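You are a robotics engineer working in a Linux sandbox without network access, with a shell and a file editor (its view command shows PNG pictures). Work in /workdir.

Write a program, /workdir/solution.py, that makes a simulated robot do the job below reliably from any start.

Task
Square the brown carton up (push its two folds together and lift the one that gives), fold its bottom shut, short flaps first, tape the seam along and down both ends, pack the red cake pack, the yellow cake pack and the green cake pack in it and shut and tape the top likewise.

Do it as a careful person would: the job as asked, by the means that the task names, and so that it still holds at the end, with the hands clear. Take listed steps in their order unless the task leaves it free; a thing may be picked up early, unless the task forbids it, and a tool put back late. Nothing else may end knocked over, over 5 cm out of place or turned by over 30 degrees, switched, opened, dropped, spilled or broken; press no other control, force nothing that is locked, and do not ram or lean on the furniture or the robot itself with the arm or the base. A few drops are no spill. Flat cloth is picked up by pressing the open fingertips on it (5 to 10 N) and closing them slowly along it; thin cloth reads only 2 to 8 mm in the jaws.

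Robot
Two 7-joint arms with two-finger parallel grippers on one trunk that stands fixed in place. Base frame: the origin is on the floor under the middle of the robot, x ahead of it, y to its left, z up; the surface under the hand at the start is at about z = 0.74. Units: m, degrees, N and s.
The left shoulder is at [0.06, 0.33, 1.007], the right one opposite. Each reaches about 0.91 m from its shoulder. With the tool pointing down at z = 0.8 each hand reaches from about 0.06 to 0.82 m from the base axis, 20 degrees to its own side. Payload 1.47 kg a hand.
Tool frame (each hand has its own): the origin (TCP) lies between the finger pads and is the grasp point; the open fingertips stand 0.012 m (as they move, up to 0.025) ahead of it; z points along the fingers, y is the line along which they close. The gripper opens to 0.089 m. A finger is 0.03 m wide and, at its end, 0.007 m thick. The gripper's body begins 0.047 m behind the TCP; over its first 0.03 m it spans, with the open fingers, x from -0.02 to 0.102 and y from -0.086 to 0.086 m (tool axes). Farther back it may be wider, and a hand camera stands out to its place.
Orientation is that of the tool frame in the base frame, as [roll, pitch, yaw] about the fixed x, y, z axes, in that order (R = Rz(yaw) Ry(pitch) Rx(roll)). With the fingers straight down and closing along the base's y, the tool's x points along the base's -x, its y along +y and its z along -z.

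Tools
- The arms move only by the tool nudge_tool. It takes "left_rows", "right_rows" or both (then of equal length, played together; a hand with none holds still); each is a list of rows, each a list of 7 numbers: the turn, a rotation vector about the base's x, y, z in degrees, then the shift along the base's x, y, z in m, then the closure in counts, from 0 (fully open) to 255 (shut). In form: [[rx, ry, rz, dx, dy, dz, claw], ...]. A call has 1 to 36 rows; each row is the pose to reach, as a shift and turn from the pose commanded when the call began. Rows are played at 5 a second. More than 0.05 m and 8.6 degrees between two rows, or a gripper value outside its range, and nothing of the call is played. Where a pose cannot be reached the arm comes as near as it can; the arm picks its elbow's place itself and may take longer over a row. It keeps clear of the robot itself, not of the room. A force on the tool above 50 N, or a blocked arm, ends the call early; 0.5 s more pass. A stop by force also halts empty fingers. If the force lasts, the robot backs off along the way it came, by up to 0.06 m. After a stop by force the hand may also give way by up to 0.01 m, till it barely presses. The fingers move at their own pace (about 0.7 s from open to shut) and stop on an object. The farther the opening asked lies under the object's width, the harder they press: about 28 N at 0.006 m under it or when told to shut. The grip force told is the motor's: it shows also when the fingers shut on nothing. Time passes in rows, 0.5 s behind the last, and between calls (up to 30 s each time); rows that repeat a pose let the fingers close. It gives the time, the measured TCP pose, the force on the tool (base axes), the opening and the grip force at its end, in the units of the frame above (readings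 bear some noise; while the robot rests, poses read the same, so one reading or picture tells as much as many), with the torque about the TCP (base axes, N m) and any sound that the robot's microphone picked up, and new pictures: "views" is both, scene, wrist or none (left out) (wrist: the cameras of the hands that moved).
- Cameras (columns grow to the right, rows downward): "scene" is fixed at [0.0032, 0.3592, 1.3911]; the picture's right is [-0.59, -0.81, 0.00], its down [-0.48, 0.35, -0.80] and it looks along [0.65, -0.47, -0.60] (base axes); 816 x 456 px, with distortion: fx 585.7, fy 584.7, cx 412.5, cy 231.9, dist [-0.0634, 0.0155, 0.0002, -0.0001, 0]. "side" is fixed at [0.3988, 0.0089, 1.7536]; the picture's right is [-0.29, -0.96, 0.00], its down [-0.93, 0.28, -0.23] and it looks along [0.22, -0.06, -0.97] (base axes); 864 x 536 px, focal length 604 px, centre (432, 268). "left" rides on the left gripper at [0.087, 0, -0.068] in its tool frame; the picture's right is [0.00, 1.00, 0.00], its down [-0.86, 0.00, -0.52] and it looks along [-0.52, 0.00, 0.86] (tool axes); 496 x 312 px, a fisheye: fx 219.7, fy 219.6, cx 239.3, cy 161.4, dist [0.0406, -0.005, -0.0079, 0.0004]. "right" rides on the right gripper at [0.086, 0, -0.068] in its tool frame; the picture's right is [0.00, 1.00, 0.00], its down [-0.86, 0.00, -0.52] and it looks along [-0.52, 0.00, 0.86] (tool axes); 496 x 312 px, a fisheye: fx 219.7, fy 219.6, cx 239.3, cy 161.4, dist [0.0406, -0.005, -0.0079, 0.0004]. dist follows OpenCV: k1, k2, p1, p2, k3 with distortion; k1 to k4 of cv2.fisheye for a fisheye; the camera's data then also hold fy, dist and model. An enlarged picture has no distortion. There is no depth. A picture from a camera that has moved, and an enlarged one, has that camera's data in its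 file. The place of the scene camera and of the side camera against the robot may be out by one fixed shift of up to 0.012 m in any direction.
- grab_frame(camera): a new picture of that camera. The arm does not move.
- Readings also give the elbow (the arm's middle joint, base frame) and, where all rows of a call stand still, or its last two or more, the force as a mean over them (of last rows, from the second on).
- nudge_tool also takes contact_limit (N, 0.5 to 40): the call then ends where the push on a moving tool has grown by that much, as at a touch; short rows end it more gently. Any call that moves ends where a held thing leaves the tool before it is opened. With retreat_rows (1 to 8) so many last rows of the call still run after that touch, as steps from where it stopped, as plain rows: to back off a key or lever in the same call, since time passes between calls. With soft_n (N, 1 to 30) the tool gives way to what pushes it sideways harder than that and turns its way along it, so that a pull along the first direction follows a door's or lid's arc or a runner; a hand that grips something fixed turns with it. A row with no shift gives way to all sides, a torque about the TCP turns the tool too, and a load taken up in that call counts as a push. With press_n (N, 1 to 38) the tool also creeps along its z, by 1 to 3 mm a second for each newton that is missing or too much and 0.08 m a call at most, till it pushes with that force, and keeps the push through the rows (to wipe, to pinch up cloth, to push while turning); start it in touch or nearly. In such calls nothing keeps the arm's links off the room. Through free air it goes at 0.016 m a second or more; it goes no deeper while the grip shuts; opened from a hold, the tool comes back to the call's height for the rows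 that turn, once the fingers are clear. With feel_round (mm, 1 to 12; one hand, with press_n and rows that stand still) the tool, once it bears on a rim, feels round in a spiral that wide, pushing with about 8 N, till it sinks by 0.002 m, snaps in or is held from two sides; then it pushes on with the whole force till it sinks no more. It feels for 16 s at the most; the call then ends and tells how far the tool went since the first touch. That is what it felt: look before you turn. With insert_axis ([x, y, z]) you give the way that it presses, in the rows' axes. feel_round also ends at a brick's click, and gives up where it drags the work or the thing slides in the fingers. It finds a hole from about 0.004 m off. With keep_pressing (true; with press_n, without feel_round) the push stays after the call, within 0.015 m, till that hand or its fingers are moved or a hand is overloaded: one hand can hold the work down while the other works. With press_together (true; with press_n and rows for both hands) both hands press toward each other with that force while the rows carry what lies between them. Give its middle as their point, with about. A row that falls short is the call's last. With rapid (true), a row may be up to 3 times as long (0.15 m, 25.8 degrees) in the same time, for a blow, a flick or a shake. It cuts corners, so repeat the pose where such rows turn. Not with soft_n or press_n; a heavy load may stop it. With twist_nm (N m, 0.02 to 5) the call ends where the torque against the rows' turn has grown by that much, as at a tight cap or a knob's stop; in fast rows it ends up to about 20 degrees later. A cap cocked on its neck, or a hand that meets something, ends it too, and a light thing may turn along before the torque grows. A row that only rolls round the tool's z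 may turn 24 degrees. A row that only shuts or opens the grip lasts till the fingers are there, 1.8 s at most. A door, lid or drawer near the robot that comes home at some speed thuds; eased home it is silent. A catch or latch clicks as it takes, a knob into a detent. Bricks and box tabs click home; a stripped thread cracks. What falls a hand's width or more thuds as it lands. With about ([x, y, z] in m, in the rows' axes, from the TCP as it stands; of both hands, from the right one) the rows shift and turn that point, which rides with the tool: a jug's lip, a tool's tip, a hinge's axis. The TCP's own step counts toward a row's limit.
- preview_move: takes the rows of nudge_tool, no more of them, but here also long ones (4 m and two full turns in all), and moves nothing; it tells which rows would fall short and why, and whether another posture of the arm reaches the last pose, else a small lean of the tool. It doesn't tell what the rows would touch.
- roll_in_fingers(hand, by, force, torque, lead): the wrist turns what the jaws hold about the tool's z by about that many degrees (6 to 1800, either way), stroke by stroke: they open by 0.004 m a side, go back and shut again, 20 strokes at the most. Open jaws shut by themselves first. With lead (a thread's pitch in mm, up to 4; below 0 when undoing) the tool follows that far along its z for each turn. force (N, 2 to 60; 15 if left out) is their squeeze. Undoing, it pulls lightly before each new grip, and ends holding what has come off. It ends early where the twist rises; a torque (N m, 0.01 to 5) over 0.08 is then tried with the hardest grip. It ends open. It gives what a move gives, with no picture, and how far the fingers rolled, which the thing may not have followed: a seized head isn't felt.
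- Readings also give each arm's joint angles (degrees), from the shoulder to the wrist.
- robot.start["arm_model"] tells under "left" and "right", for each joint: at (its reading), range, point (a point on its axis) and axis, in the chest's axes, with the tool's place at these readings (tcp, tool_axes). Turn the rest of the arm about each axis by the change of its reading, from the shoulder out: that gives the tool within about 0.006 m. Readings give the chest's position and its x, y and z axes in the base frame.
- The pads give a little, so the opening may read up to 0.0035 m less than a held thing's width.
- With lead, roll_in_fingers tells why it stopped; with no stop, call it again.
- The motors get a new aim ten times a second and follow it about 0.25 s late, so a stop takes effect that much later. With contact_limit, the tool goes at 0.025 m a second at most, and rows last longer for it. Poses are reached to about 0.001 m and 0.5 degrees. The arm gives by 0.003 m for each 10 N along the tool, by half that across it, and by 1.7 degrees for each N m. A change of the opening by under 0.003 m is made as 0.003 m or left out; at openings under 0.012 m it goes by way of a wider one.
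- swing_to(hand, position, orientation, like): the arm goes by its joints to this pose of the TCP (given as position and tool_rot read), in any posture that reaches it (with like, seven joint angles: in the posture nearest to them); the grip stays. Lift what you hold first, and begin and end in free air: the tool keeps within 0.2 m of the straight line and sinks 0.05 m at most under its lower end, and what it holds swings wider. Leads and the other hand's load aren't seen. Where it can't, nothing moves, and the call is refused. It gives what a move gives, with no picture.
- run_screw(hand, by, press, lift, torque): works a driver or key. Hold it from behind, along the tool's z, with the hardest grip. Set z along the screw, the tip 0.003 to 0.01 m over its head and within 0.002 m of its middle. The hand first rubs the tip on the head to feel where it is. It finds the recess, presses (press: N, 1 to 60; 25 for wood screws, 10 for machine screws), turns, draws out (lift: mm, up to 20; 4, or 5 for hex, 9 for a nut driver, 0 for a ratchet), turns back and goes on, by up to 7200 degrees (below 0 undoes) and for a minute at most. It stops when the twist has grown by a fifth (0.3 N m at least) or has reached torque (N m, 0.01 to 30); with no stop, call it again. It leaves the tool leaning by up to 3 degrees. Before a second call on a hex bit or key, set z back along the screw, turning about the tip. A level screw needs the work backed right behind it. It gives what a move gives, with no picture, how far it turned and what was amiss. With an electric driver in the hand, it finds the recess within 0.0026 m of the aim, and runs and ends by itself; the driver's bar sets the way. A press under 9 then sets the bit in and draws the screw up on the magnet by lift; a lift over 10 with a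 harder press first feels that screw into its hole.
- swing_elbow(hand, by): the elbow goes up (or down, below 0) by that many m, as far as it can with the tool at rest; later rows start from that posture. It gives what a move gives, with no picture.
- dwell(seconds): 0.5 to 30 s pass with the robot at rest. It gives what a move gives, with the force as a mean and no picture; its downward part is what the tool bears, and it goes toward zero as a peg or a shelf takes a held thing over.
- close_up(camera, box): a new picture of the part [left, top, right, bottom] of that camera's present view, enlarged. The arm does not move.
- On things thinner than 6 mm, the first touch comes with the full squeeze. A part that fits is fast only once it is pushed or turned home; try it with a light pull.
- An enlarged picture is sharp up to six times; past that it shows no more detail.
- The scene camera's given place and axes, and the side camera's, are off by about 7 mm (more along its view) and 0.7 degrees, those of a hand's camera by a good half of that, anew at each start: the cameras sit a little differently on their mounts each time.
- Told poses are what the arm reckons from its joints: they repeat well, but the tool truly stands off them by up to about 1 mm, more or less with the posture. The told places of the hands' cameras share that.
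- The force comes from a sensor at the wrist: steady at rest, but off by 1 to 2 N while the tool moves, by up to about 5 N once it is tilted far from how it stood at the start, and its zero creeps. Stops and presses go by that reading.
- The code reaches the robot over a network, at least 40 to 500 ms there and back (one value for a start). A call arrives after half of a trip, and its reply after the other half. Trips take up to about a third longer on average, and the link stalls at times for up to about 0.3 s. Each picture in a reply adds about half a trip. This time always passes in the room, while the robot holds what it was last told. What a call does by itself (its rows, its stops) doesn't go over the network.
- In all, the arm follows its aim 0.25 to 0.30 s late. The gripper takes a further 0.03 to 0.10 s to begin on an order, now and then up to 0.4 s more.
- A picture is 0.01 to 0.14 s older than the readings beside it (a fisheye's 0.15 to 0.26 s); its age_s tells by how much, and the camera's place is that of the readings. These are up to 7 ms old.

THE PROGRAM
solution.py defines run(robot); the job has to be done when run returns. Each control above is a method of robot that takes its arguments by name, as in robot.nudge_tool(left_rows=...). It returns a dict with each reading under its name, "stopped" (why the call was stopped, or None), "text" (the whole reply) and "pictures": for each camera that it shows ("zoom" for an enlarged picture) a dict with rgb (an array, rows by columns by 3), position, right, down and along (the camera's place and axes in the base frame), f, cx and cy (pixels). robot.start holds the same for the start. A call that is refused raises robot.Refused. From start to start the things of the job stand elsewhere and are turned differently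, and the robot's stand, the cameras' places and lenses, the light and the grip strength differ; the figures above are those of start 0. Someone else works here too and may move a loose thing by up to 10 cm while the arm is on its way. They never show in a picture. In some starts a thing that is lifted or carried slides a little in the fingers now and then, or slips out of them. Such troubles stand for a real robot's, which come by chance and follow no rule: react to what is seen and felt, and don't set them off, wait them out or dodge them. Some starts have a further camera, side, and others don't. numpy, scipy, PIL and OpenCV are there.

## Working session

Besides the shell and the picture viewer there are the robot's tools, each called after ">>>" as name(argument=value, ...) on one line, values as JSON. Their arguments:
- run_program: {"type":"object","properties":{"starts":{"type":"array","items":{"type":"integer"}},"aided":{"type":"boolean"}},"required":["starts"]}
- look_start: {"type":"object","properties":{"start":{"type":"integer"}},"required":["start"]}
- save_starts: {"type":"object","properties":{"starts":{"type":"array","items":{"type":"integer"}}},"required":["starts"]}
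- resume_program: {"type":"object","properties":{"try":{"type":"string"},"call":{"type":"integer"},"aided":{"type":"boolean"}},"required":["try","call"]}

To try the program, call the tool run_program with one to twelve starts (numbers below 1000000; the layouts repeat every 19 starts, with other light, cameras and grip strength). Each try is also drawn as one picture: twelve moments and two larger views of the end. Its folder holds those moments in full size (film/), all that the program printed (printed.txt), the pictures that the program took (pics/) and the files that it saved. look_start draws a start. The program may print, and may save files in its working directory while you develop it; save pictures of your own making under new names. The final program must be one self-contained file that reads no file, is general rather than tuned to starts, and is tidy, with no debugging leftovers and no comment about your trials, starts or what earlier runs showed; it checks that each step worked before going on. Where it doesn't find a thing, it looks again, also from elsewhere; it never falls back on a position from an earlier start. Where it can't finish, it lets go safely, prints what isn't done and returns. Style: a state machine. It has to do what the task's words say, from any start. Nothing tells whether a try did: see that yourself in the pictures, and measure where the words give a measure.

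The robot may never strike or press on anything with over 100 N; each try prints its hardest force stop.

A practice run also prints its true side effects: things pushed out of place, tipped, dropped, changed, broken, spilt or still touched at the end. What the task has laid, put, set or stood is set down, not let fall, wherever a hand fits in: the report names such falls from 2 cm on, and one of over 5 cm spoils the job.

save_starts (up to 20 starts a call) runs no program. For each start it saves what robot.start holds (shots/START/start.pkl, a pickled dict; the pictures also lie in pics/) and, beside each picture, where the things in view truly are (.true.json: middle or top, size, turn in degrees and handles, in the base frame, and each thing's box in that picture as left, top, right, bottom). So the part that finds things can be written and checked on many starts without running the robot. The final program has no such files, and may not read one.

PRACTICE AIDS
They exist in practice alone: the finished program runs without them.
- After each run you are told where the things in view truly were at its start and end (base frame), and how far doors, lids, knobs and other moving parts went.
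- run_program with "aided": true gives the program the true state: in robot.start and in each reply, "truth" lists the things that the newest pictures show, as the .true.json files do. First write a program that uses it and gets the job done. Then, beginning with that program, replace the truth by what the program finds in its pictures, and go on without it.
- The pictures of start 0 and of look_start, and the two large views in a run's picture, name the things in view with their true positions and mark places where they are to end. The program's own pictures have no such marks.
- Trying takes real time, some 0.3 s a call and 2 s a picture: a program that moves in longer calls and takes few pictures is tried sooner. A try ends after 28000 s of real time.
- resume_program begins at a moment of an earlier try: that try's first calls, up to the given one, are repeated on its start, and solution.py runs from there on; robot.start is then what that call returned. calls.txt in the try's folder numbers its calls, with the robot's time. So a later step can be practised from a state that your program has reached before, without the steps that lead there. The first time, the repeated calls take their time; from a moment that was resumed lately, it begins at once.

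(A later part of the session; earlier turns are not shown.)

```bash
cd /workdir && cp solution_064.py solution.py && md5sum solution.py && ls
```

```text
815006b42218e5c267d30080beceddb2  solution.py
__pycache__
cam.py
dev
dev_bak_050
dev_bak_052
dev_bak_056
dev_bak_059
dev_bak_060
dev_bak_061
dev_bak_064
ed.py
go.py
last.sh
lf.sh
lg.sh
lg2.sh
lg3.sh
mk.sh
mont.py
ov.sh
pics
runs
shots
solution.py
solution_061.py
solution_064.py
start0
trials.sh
v
ver.py
wrap.py
```

```bash
cd /workdir && cat trials.sh; ./trials.sh 069 | cut -c1-260 | head -150
```

```text
#!/bin/bash
for d in runs/$1_start*; do echo "#### ${d#*start}"; grep -E "^(TRIAL|DROP|[a-z_]+:|letting|Not done|BUG|Trace|== (fetch|topple|slide|find_gun))" $d/log.txt | sed -E 's/== find_gun.*//; s/== (fetch|topple|slide)_gun call ([0-9]*).*/\1\2/; s/^Not done.*/GAVEUP/; s/DROP at ([0-9.]*).*/@\1/; s/TRIAL [0-9] ok/ok/; s/the tape gun //; s/; the commanded.*//' | grep -v "let go$\|^$" | cut -c1-90 | tr '\n' '|' | sed 's/|TRIAL \([0-9]\) begins/\n T\1/g'; echo; done
#### 228
TRIAL 1 begins|@0.97|fetch251|fetch285|fetch_gun: does not lie down|ok 314
 T2|@0.4|fetch430|slide430|fetch459|ok 196|Traceback (most recent call last):|
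#### 230
TRIAL 1 begins|@0.82|fetch235|fetch_gun: does not lie down|recover: does not lie down|fetch285|ok 323
 T2|@0.48|fetch453|fetch487|ok 179
 T3|@0.78|recover: stopped (right hand): the held thing left the tool|fetch571|ok 121
 T4|@0.44|recover: stopped (right hand): the held thing left the tool|fetch664|ok 116
 T5|@0.3|fetch752|fetch_gun: the fingers do not go down round the tape gun|fetch781|fetch_gun: the fingers do not go down round the tape gun|fetch806|fetch_gun: the fingers do not go down round the tape gun|fetch834|fetch_gun: the fingers do not go down round 
#### 231
TRIAL 1 begins|@0.93|fetch282|slide282|slide_gun: does not slide|fetch307|ok 244|take_gun: stopped in row 5 (right hand): the held thing left the tool
 T2|@0.57|ok 58
 T3|@0.8|topple535|fetch554|slide554|fetch582|ok 248
 T4|@0.36|fetch679|fetch_gun: the fingers do not go down round the tape gun|fetch707|fetch_gun: the fingers do not go down round the tape gun|fetch733|fetch_gun: the fingers do not go down round the tape gun|fetch759|fetch_gun: the fingers do not go down round
#### 232
TRIAL 1 begins|@0.9|fetch244|ok 151
 T2|@0.56|fetch400|ok 130
 T3|@0.78|fetch489|ok 100
 T4|@0.37|fetch581|ok 100
 T5|@0.25|fetch681|fetch720|ok 211
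 T6|@0.21|fetch849|fetch_gun: does not lie down|ok 151|
#### 234
TRIAL 1 begins|@0.95|fetch264|fetch_gun: does not lie down|recover: does not lie down|recover: does not lie down|recover: does not lie down|recover: does not lie down|letting go: does not lie down|GAVEUP|TRIAL FAILED 692.7|
#### 237
TRIAL 1 begins|@0.99|fetch235|slide235|fetch264|ok 235
 T2|@0.48|ok 54
 T3|@0.8|topple485|topple_gun: the right arm has no clear way for the next move|topple496|fetch514|fetch_gun: does not lie down|fetch551|ok 267
 T4|@0.32|fetch637|ok 128
 T5|@0.26|find_gun: is not to be seen|find_gun: is not to be seen|find_gun: is not to be seen|find_gun: is not to be seen|GAVEUP|TRIAL FAILED 2197.2|
#### 239
TRIAL 1 begins|@0.95|fetch286|fetch_gun: stopped in row 7 (right hand): the held thing left the tool|fetch309|fetch_gun: stopped (right hand): the held thing left the tool|fetch342|ok 352|tape: stopped (right hand): the held thing left the tool|fetch452|slide4
 T2|@0.52|fetch690|slide690|fetch715|ok 184
 T3|@0.82|ok 51
 T4|@0.29|fetch866|fetch_gun: does not lie down|ok 174
 T5|@0.2|fetch991|slide991|find_gun: the right arm cannot swing there|find_gun: the right arm cannot swing there|find_gun: the right arm cannot swing there|find_gun: the right arm cannot swing there|GAVEUP|TRIAL FAILED 2490.6|
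#### 241
make_room: the left hand did not meet what it was to press on|make_room: the yellow pack has moved
 T1|@0.92|fetch335|fetch_gun: the right arm has no clear way for the next move|recover: the right arm has no clear way for the next move|recover: the right arm has no clear way for the next move|recover: the right arm has no clear way for the next move|recover
#### 242
TRIAL 1 begins|@0.9|fetch258|ok 206
 T2|@0.52|fetch445|ok 178
 T3|@0.93|fetch565|fetch_gun: is not where it was|fetch581|ok 182|take_gun: the arms have no clear way along the seam
 T4|@0.44|topple1023|topple_gun: the right arm has no clear way for the next move|topple1035|topple_gun: the right arm has no clear way for the next move|fetch1047|slide1047|fetch1073|fetch_gun: does not lie down|ok 275
 T5|@0.26|find_gun: is not to be seen|find_gun: is not to be seen|find_gun: is not to be seen|find_gun: is not to be seen|GAVEUP|TRIAL FAILED 3022.8|
#### 244
TRIAL 1 begins|@0.91|fetch246|fetch_gun: does not lie down|recover: does not lie down|recover: does not lie down|recover: does not lie down|recover: does not lie down|letting go: does not lie down|GAVEUP|TRIAL FAILED 638.8|
#### 245
TRIAL 1 begins|@0.85|fetch230|fetch_gun: does not lie down|recover: does not lie down|recover: does not lie down|recover: does not lie down|recover: does not lie down|letting go: does not lie down|GAVEUP|TRIAL FAILED 689.6|
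#### 248
TRIAL 1 begins|@0.83|fetch217|fetch_gun: stopped in row 25 (right hand): the held thing left the tool|fetch244|ok 257
 T2|@0.38|fetch380|ok 124
 T3|@0.92|fetch467|slide467|fetch493|slide493|ok 151
 T4|@0.36|fetch580|ok 125
 T5|@0.25|fetch697|slide697|find_gun: is not to be seen|find_gun: is not to be seen|find_gun: is not to be seen|find_gun: is not to be seen|GAVEUP|TRIAL FAILED 1796.8|
```

```bash
cd /workdir; diff -u dev_bak_064/f_job.py dev/f_job.py; diff -u dev_bak_064/f_hands.py dev/f_hands.py;  diff -u dev_bak_064/f_eyes.py dev/f_eyes.py
```

```text
--- dev_bak_064/f_job.py	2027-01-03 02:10:08.278368942 +0000
+++ dev/f_job.py	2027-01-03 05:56:54.662101867 +0000
@@ -152,9 +152,9 @@
         (axes, origin), (home_axes, home) = gun.pose(), self.home
         if np.linalg.norm(origin - home) > 0.022 or Rotation.from_matrix(axes.T @ home_axes).magnitude() > 0.25:
             on_rim = abs(axes[2, 2]) < 0.35 and (origin + axes @ Gun.ROLL)[2] < TABLE + 0.07
-            return 'topple_gun' if on_rim and self.count['topples'] < 3 else 'fetch_gun'
+            return 'topple_gun' if on_rim and self.count['topples'] < 2 else 'fetch_gun'
         gun.become(Gun(*gun.numbers[:3]))
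-        self.slipped = None
+        self.slipped, self.count['topples'] = None, 0
         return 'take_stock'
 
     def topple_gun(self):
@@ -178,9 +178,7 @@
         return 'find_gun'
 
     def fetch_gun(self):
-        """Bring the fallen gun back to its place: level if it can be had so, else hanging from its handle's end.
-
-        If it cannot be had either way, it is first slid round."""
+        """Bring the fallen gun back to its place: level if it can be had so, else hanging from its handle's end."""
         hands, gun, (axes, origin) = self.hands, self.gun, self.gun.pose()
         if axes[2, 2] > cos(30) and self.gun_grasps():
             self.pick_up(self.firm_grip(), self.gun_grasps()[0], 255)
@@ -190,32 +188,44 @@
         slope = -np.degrees(np.arcsin(axes[2, 0]))
         dips = np.linspace(slope, max(slope, self.DIP), 5)
 
-        def grip(pitch, side):
-            return Held(gun, 'right', Gun.HANDLE - 0.038 * X, pitch + slope, side, roll, True)
+        def grip(pitch, side, heel=0):
+            return Held(gun, 'right', Gun.HANDLE - 0.038 * X, pitch + slope, side, roll, True, heel)
 
         def take(*how):
             arc = grip(*how).arc(axes, origin, dips, 50)
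             return [shifted(arc[0], 0.1 * Z), shifted(arc[0], 0.05 * Z), *arc, shifted(arc[-1], 0.08 * Z)]
 
-        options = list(itertools.product((-25, -10, 5, 15, 30, 40), (-1, 1)))
-        takes = hands.plans('right', options, take, self.room(gun), seeds=40)
-        lays = hands.plans('right', options, lambda *how: self.way_down(grip(*how).pivoted(dips[-1] - slope), self.DIP),
-                           self.room(gun), seeds=40)
-        pairs = [(one, other) for one in takes for other in lays if one.option == other.option]
+        def lay(*how):
+            return self.way_down(grip(*how).pivoted(dips[-1] - slope), self.DIP)
+
+        grips, heels = ((-25, -10, 5, 15, 30, 40), (-1, 1)), (-55, 55, -125, 125) if abs(roll) == 90 else (0,)
+        takes = hands.plans('right', itertools.product(*grips), take, self.room(gun), seeds=40)
+        lays = hands.plans('right', itertools.product(*grips, heels), lay, self.room(gun), seeds=40)
+        pairs = [(one, other) for one in takes for other in lays if one.option == other.option[:2]]
         if not pairs:
-            hub = (origin + axes @ Gun.ROLL) * [1, 1, 0] + (TABLE + 0.056) * Z
-            home = footprints([(*self.home[1][:2], bearing(self.home[0][:, 0]))], *gun.outline)
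-            slid = self.slide(gun, lambda body: np.linalg.norm(body - home, axis=-1).mean(1), hub,
-                              (-70, -35, 0, 35, 70), 9, 130)
-            require(slid, 'the tape gun can neither be taken nor slid', NoWay)
-            return 'find_gun'
-        way = max(pairs, key=lambda pair: pair[0].score + pair[1].score)[0]
-        self.pick_up(grip(*way.option), way, 255)
+            return 'slide_gun'
+        up, down = max(pairs, key=lambda pair: pair[0].score + pair[1].score - abs(pair[1].option[2]) / 100)
+        self.pick_up(grip(*down.option), up, 255)
         self.held = self.held.pivoted(dips[-1] - slope)
         self.feel()
         self.put_back()
         return 'find_gun'
 
+    def slide_gun(self):
+        """Slide a fallen gun that cannot be taken to where its handle is free and in reach, and toward its place."""
+        gun, (axes, origin) = self.gun, self.gun.pose()
+        home = footprints([(*self.home[1][:2], bearing(self.home[0][:, 0]))], *gun.outline)
+        top = origin + axes @ Gun.ROLL + Z / max(abs(axes[2, 2]) / 0.027, np.hypot(*axes[:2, 2]) / 0.053)
+
+        def amiss(body):
+            handle = body[:, 14]
+            return (shortfall(0.6, self.reach('right', handle)) + 0.25 * np.linalg.norm(body - home, axis=-1).mean(1)
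+                    + 2 * shortfall(distance(handle, self.others(gun, *self.packs)), 0.12))
+
+        require(self.slide(gun, amiss, top, (-70, -35, 0, 35, 70), 20, 110),
+                'the tape gun can neither be taken nor slid', NoWay)
+        return 'find_gun'
+
     def take_stock(self):
         """See what shape the carton is in, and go on from there."""
         self.look(self.carton, any_shape=True)
@@ -241,7 +251,7 @@
 
     def give_up(self):
         """Let go safely."""
-        for step in (self.withdraw, self.put_back, self.withdraw):
+        for step in (self.withdraw, self.put_back, self.set_down, self.withdraw):
             try:
                 if self.held or step == self.withdraw:
                     step()
@@ -408,7 +418,7 @@
     def way_down(self, held, dip):
         """For the hanging gun: onto its nose, and drawn out till it lies in its place or leans so as to tip there."""
         axes, origin = self.home
-        tilted = axes @ turn(X, -50 * abs(held.rolled[2, 1]))
+        tilted = axes @ turn(X, held.heel)
         axes, origin = tilted, origin + (axes - tilted) @ Gun.ROLL
         origin = origin + (TABLE - corners(placed([b for _, b in held.parts()], axes, origin))[:, 2].min()) * Z
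         arc = held.arc(axes, origin, np.linspace(dip, 1, 7), 255)
@@ -422,10 +432,13 @@
         def level():
             return [held.hand_for(axes, origin, claw, z) for z in (0.045, 0.015, 0)]
 
-        for _ in range(3):
+        def plans(more):
+            make = (lambda: self.way_down(held, self.DIP + more)) if held.hangs else level
             with hands.laden(hand, ()):
-                ways = hands.plans(hand, [()], (lambda: self.way_down(held, self.DIP)) if held.hangs else level,
-                                   self.room(), seeds=80)
+                return hands.plans(hand, [()], make, self.room(), seeds=80)
+
+        for _ in range(3):
+            ways = plans(0) or plans(-12) or plans(12)
             self.approach(**{hand: hands.handiest(hand, ways, hands.joints(hand), self.room())})
             pivot = held.numbers[2]
             self.feel()
@@ -443,6 +456,14 @@
         hands.grip(hand, claw_for(held.width + (0.05 if held.hangs else 0.025)))
         hands.shift(hand, 0.1 * Z)
 
+    def set_down(self):
+        """Lower the held thing onto whatever is under it, and let go."""
+        hands, hand = self.hands, self.held.hand
+        hands.shift(hand, (TABLE + 0.03 - hands.aim[hand].p[2]) * Z, 0.03, touch=4)
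+        self.held.tool = hands.pose(hand)
+        self.unload(*self.held.pose())
+        hands.grip(hand, 0)
+
     # ------------------------------------------------------------------------------------------ making room
 
     def reach(self, hand, points):
@@ -504,8 +525,9 @@
         cost = (np.hypot(*shifts.T[:2]) + 6 * amiss(bodies[-1])
                 + 20 * shortfall(inside(bodies[-1], self.table).min(1), 0.02))
         for weight, others in ((8, self.others(thing)), (100, self.others(thing, *self.packs))):
-            gaps = distance(bodies, others).min(2)
-            cost += weight * shortfall(gaps.min(0), np.minimum(gaps[0], 0.008)) + 2 * shortfall(gaps[-1], 0.03)
+            gaps = distance(bodies, others)
+            cost += weight * shortfall(gaps.min(0), np.minimum(gaps[0], 0.008)).max(1)
+            cost += 2 * shortfall(gaps[-1].min(1), 0.03)
         best = sorted(cost.reshape(-1, len(turns)).argmin(0) * len(turns) + np.arange(len(turns)), key=cost.__getitem__)
         for shift, hand in itertools.product(shifts[best], (self.hand_at(thing), OTHER[self.hand_at(thing)])):
             with contextlib.suppress(NoWay):
--- dev_bak_064/f_eyes.py	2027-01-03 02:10:08.278279692 +0000
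+++ dev/f_eyes.py	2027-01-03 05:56:29.746011189 +0000
@@ -346,6 +346,7 @@
     HANDLE, ROLL, ROLLER = np.array([[-0.0915, -0.0175, 0.029], [0.033, 0.01, 0.029], [0.140, -0.049, 0.029]])
     NOSE = ROLLER + 0.012 * X
     ROLLER_RADIUS = 0.014
+    size = np.array([0.128, 0.022, 0.034])  # of the handle, between the jaws
     swivel = 8  # how far it is apt to pivot in the jaws
     outline = (-0.153, 0.153), (-0.06, 0.06)
 
@@ -450,10 +451,11 @@
     Its numbers: how far they have slid along and across it since, and pivoted, and how far it seems to lie aside."""
     least_seen, least_quality = 8, 0.42
 
-    def __init__(self, thing, hand, point, pitch, side=1, roll=0, hangs=False):
+    def __init__(self, thing, hand, point, pitch, side=1, roll=0, hangs=False, heel=0):
         self.thing, self.hand, self.point, self.pitch, self.side = thing, hand, np.array(point), pitch, side
         self.rolled, self.hangs, self.tool = turn(X, roll), hangs, None
-        self.width = self.squeezed = 2 * abs(self.rolled[:, 1] @ thing.parts()[0][1][:, 4])
+        self.heel = heel  # how far a hanging gun is to be rolled when it is laid down
+        self.width = self.squeezed = abs(self.rolled[:, 1] @ thing.size)
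         super().__init__(0, 0, 0, 0)
         self.marks = thing.marks
 
@@ -504,10 +506,12 @@
         return fit if fit.found() else self
 
     def raised(self, axes, origin, dip):
-        """The pose of a gun that the jaws have raised from this one, about its nose, till it dips by that angle."""
+        """The pose of a gun that the jaws have raised from this one till it dips by that angle. It rolls on its roll
+        while its nose is in the air, and then turns about its nose."""
         jaws = axes @ self.rolled[:, 1]
-        spin = turn(jaws * np.sign(jaws @ np.cross(Z, axes[:, 0])), dip + np.degrees(np.arcsin(axes[2, 0])))
-        return spin @ axes, origin + (axes - spin @ axes) @ Gun.NOSE
+        turned = turn(jaws * np.sign(jaws @ np.cross(Z, axes[:, 0])), dip + np.degrees(np.arcsin(axes[2, 0]))) @ axes
+        before, after = (max(0, R[2] @ (Gun.NOSE - Gun.ROLL)) for R in (axes, turned))
+        return turned, origin + (axes - turned) @ Gun.NOSE + (after - before) * Z
 
     def arc(self, axes, origin, dips, claw):
         """Poses of the hand that raise or lower the gun about its nose. The hand does not turn: the gun pivots."""
```

```bash
cd /workdir && cat lg3.sh; cat dev/x_drop.py; ./lg3.sh 069_start234 | tail -70 | cut -c1-220
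```

```text
#!/bin/bash
sed -E 's/   true (\[[0-9, ]*\]).*(bb=[0-9]*).*(blue.*)/ true \1 \2 \3/; s/   true (\[[0-9, ]*\]).*(blue.*)/ true \1 \2/' runs/$1*/log.txt | grep -v "   true\|  fit\|swing right\|swing left\|w0.0888" | sed -E 's/ +/ /g' | cut -c1-150

# ---- practice only: let the gun go at random points of its ways, and see whether the program gets it back
def EXTRA(job, spy):
    H = job.hands; rng = np.random.default_rng(int(abs(sum(spy.start['left_position'])) * 1e4) + globals().get('SALT', 0))
    whole, travel0, armed, stop = job.run, H.travel, [False], [None]
    def travel(hand, way, avoid):
        if armed[0] and hand == 'right' and len(H.load[hand]):
            span, armed[0] = armed[0], False
            route = H.lowered(hand, H.route(hand, H.joints(hand), way.postures[0], avoid), avoid)
            L = np.r_[0, np.abs(np.diff(route, axis=0)).max(1).cumsum()]; f = rng.uniform(*span); s = f * L[-1]
            for q in route[1:][L[1:] < s]: H.swing(hand, q)
            H.swing(hand, np.array([np.interp(s, L, route[:, j]) for j in range(7)]))
            print('DROP at', round(f, 2), H.aim[hand].p)
            with H.laden(hand, ()):
                H.grip(hand, 60); H.wait(1.5); H.grip(hand, 255)
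            raise Trouble('let go')
        return travel0(hand, way, avoid)
    H.travel = travel
    def guard(name):
        f = getattr(job, name)
        def g():
            if stop[0] == name: stop[0] = None; raise Halt
            return f()
        setattr(job, name, g)
    for name in ('take_gun', 'tape', 'return_gun', 'take_stock'): guard(name)
    def until(state, end):
        stop[0] = end; H.effort = 1
        try: whole(state)
        except Halt: return
        print('TRIAL FAILED', spy.t); raise Halt
    def trial(k, state, span, topples):
        t0 = spy.t; print('TRIAL', k, 'begins'); armed[0] = span; job.count['topples'] = topples
        until(state, 'take_stock'); print('TRIAL', k, 'ok', round(spy.t - t0)); armed[0] = False
    def run(state='survey'):
        until(state, 'take_gun')
        trial(1, 'take_gun', (0.8, 1), 2); until('take_stock', 'take_gun')
        until('take_gun', 'return_gun'); trial(2, 'return_gun', (0.35, 0.6), 2)
        for k, span, topples in ((3, (0.75, 1), 0), (4, (0.25, 0.45), 0), (5, (0.15, 0.3), 2), (6, (0.1, 0.22), 0)):
            job.look(job.carton, any_shape=True)
            if job.astray():
                until('straighten', 'take_stock'); job.look(job.carton, any_shape=True)
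            until('take_gun', 'tape')
            if k == 3: trial(k, 'tape', span, topples); continue
            try:
                job.feel(); way = job.taping_ways(job.held)[1]
                aside = lambda x, y, f: [Pose(np.array([x, y, TABLE + 0.28]), frame(-Z, heading(f)), 0)]
                H.travel('left', H.plan('left', itertools.product((0.35, 0.45), (0.45, 0.55), range(0, 360, 45)), aside, job.room(), beside=[np.vstack(way.balls)]), job.room())
                job.approach(right=way._replace(poses=way.poses[-1:], postures=way.postures[-1:], balls=way.balls[-1:]))
            except Trouble as e:
                print('harness:', e); until('recover', 'take_stock'); continue
            trial(k, 'return_gun', span, topples)
    job.run = run
 [232] nudge t=424 R[ 0.531 -0.45 0.77 ] F[ 0.2 0.7 -0.1] w0.0220 g28 
 [233] nudge t=425 R[ 0.53 -0.451 0.815] F[-0.2 -0.2 -4.8] w0.0220 g28 
== tape call 233 t=425 cpu=100
 true [235] bb=53 blue[0.605, -0.462, 0.812]-22/1
 feel [-0.002 0. 0.258 0.001] q0.77/88
 plan left (0.03, -40, 60, 180) [0.5 1.5 1.5 1.5] [-20. 62. 69. 77. 5. 61. -87.]
 plan left (0.075, 45, -1) [0.4 1.5 1.5 1.5] [-93. -3. 128. 118. 55. 33. -76.]
DROP at 0.95 [ 0.602 -0.381 1.061]
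 [246] nudge t=447 R[ 0.603 -0.381 1.061] F[ 0. 0. -0.5] w0.0685 g0 heard=thud
 [248] nudge t=450 R[ 0.603 -0.381 1.061] F[ 0.1 0.2 -0.4] w0.0000 g23 
tape: let go
== recover call 248 t=450 cpu=103
 [249] nudge t=452 R[ 0.592 -0.384 1.073] F[ 0. 0.4 -0.4] w0.0000 g22 
== find_gun call 249 t=452 cpu=103
 [256] nudge t=464 R[ 0.632 -0.524 1.098] F[-0.1 -0.3 0. ] w0.0887 g0 
 fallen Gun[ 0.635 -0.451][100.335 -20.499 270.089 0.021] q0.72/249
== fetch_gun call 264 t=472 cpu=114
 [265] nudge t=486 R[ 0.576 -0.489 1.098] F[-0.1 -0.2 -0.2] w0.0719 g0 
 true [269] bb=53 blue[0.637, -0.455, 0.789]101/90
 [270] nudge t=494 R[ 0.657 -0.575 0.824] F[0. 0. 0.1] w0.0719 g0 
 [271] nudge t=496 R[ 0.657 -0.575 0.774] F[ 0.5 -0.1 0.1] w0.0719 g0 
 [272] nudge t=498 R[ 0.657 -0.575 0.774] F[0.3 0.1 0.6] w0.0341 g28 
 [273] nudge t=506 R[ 0.641 -0.483 1.119] F[-0.3 -0.1 -4. ] w0.0341 g28 
 true [275] bb=53 blue[0.63, -0.42, 0.984]100/90
 feel [ 0. 0. 79.499 0. ] q0.00/0
 true [280] bb=53 blue[0.578, -0.535, 0.944]50/56
 feel [ 0. 0. 103.499 0. ] q0.00/0
 true [284] bb=53 blue[0.625, -0.565, 0.956]18/56
 feel [ 0. 0. 103.499 0. ] q0.00/0
 [285] nudge t=534 R[ 0.472 -0.524 0.921] F[ 0.5 0.2 -3. ] w0.0341 g28 stopped=stopped in row 23 (right hand): the force on the tool changed by as muc
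fetch_gun: the tape gun does not lie down
== recover call 285 t=534 cpu=125
 [286] nudge t=540 R[ 0.466 -0.532 1.256] F[ 0.1 -0.3 -4.8] w0.0341 g28 
 true [289] bb=53 blue[0.635, -0.575, 0.962]11/56
 feel [ 0. 0. 97.499 0. ] q0.00/0
 [290] nudge t=561 R[ 0.469 -0.442 0.849] F[-1.9 0.1 2. ] w0.0341 g28 
 [291] nudge t=562 R[ 0.476 -0.426 0.835] F[-2.1 -0.1 2.2] w0.0341 g28 
recover: the tape gun does not lie down
== recover call 291 t=562 cpu=128
 [292] nudge t=571 R[ 0.472 -0.432 1.241] F[-0.1 0.1 -4.3] w0.0341 g28 
 true [297] bb=53 blue[0.618, -0.562, 0.955]23/56
 feel [ 0. 0. 97.499 0. ] q0.00/0
 [298] nudge t=590 R[ 0.472 -0.522 0.917] F[-0.5 0.1 -2.6] w0.0341 g28 stopped=stopped in row 24 (right hand): the force on the tool changed by as muc
recover: the tape gun does not lie down
== recover call 298 t=590 cpu=133
 [299] nudge t=597 R[ 0.468 -0.53 1.253] F[-0.2 -0.3 -4.5] w0.0341 g28 
 true [302] bb=53 blue[0.634, -0.575, 0.965]13/56
 feel [ 0. 0. 91.499 0. ] q0.00/0
 [303] nudge t=619 R[ 0.47 -0.443 0.849] F[-2. -0.2 1.7] w0.0341 g28 
 [304] nudge t=620 R[ 0.477 -0.426 0.835] F[-1.7 -0.6 1.4] w0.0341 g28 
recover: the tape gun does not lie down
== recover call 304 t=620 cpu=139
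 [305] nudge t=628 R[ 0.473 -0.433 1.244] F[-0.2 0.4 -4.5] w0.0341 g28 
 true [310] bb=53 blue[0.614, -0.561, 0.956]28/56
 feel [ 0. 0. 94.499 0. ] q0.00/0
 [311] nudge t=651 R[ 0.479 -0.428 0.834] F[-0.2 -0.6 0.9] w0.0341 g28 
recover: the tape gun does not lie down
 [312] nudge t=660 R[ 0.476 -0.435 1.252] F[-0.1 -0.5 -4.6] w0.0341 g28 
 [313] nudge t=661 R[ 0.476 -0.435 1.263] F[ 0.1 -0.2 -4.9] w0.0341 g28 
 true [317] bb=53 blue[0.618, -0.566, 0.962]28/56
 feel [ 0. 0. 91.499 0. ] q0.00/0
 [318] nudge t=682 R[ 0.472 -0.443 0.85 ] F[-1.4 -0.2 2.8] w0.0335 g28 
 [319] nudge t=684 R[ 0.479 -0.427 0.835] F[-0.7 -0.5 1.6] w0.0335 g28 
letting go: the tape gun does not lie down
 [320] nudge t=686 R[ 0.479 -0.425 0.818] F[-1.4 0. 0.2] w0.0335 g28 stopped=stopped in row 5 (right hand): the force on the tool changed by as much a
 [321] nudge t=688 R[ 0.479 -0.427 0.817] F[ 0.2 -0.1 -0.4] w0.0887 g0 
 [322] nudge t=693 R[ 0.475 -0.435 1.065] F[ 0.2 0. -0.4] w0.0887 g0 
Not done: shutting and taping its bottom, packing the red pack, packing the yellow pack, packing the green pack, shutting and taping its top, seeing t
TRIAL FAILED 692.7
== end call 322 t=693 cpu=146 Carton[ 0.535 -0.137][-71.9 90. 87. 87. 52.9 51.2] q0.83/342 red[ 0.494 0.092 -140.824] q0.85/247 yellow[ 0.632 0.156 -1
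```

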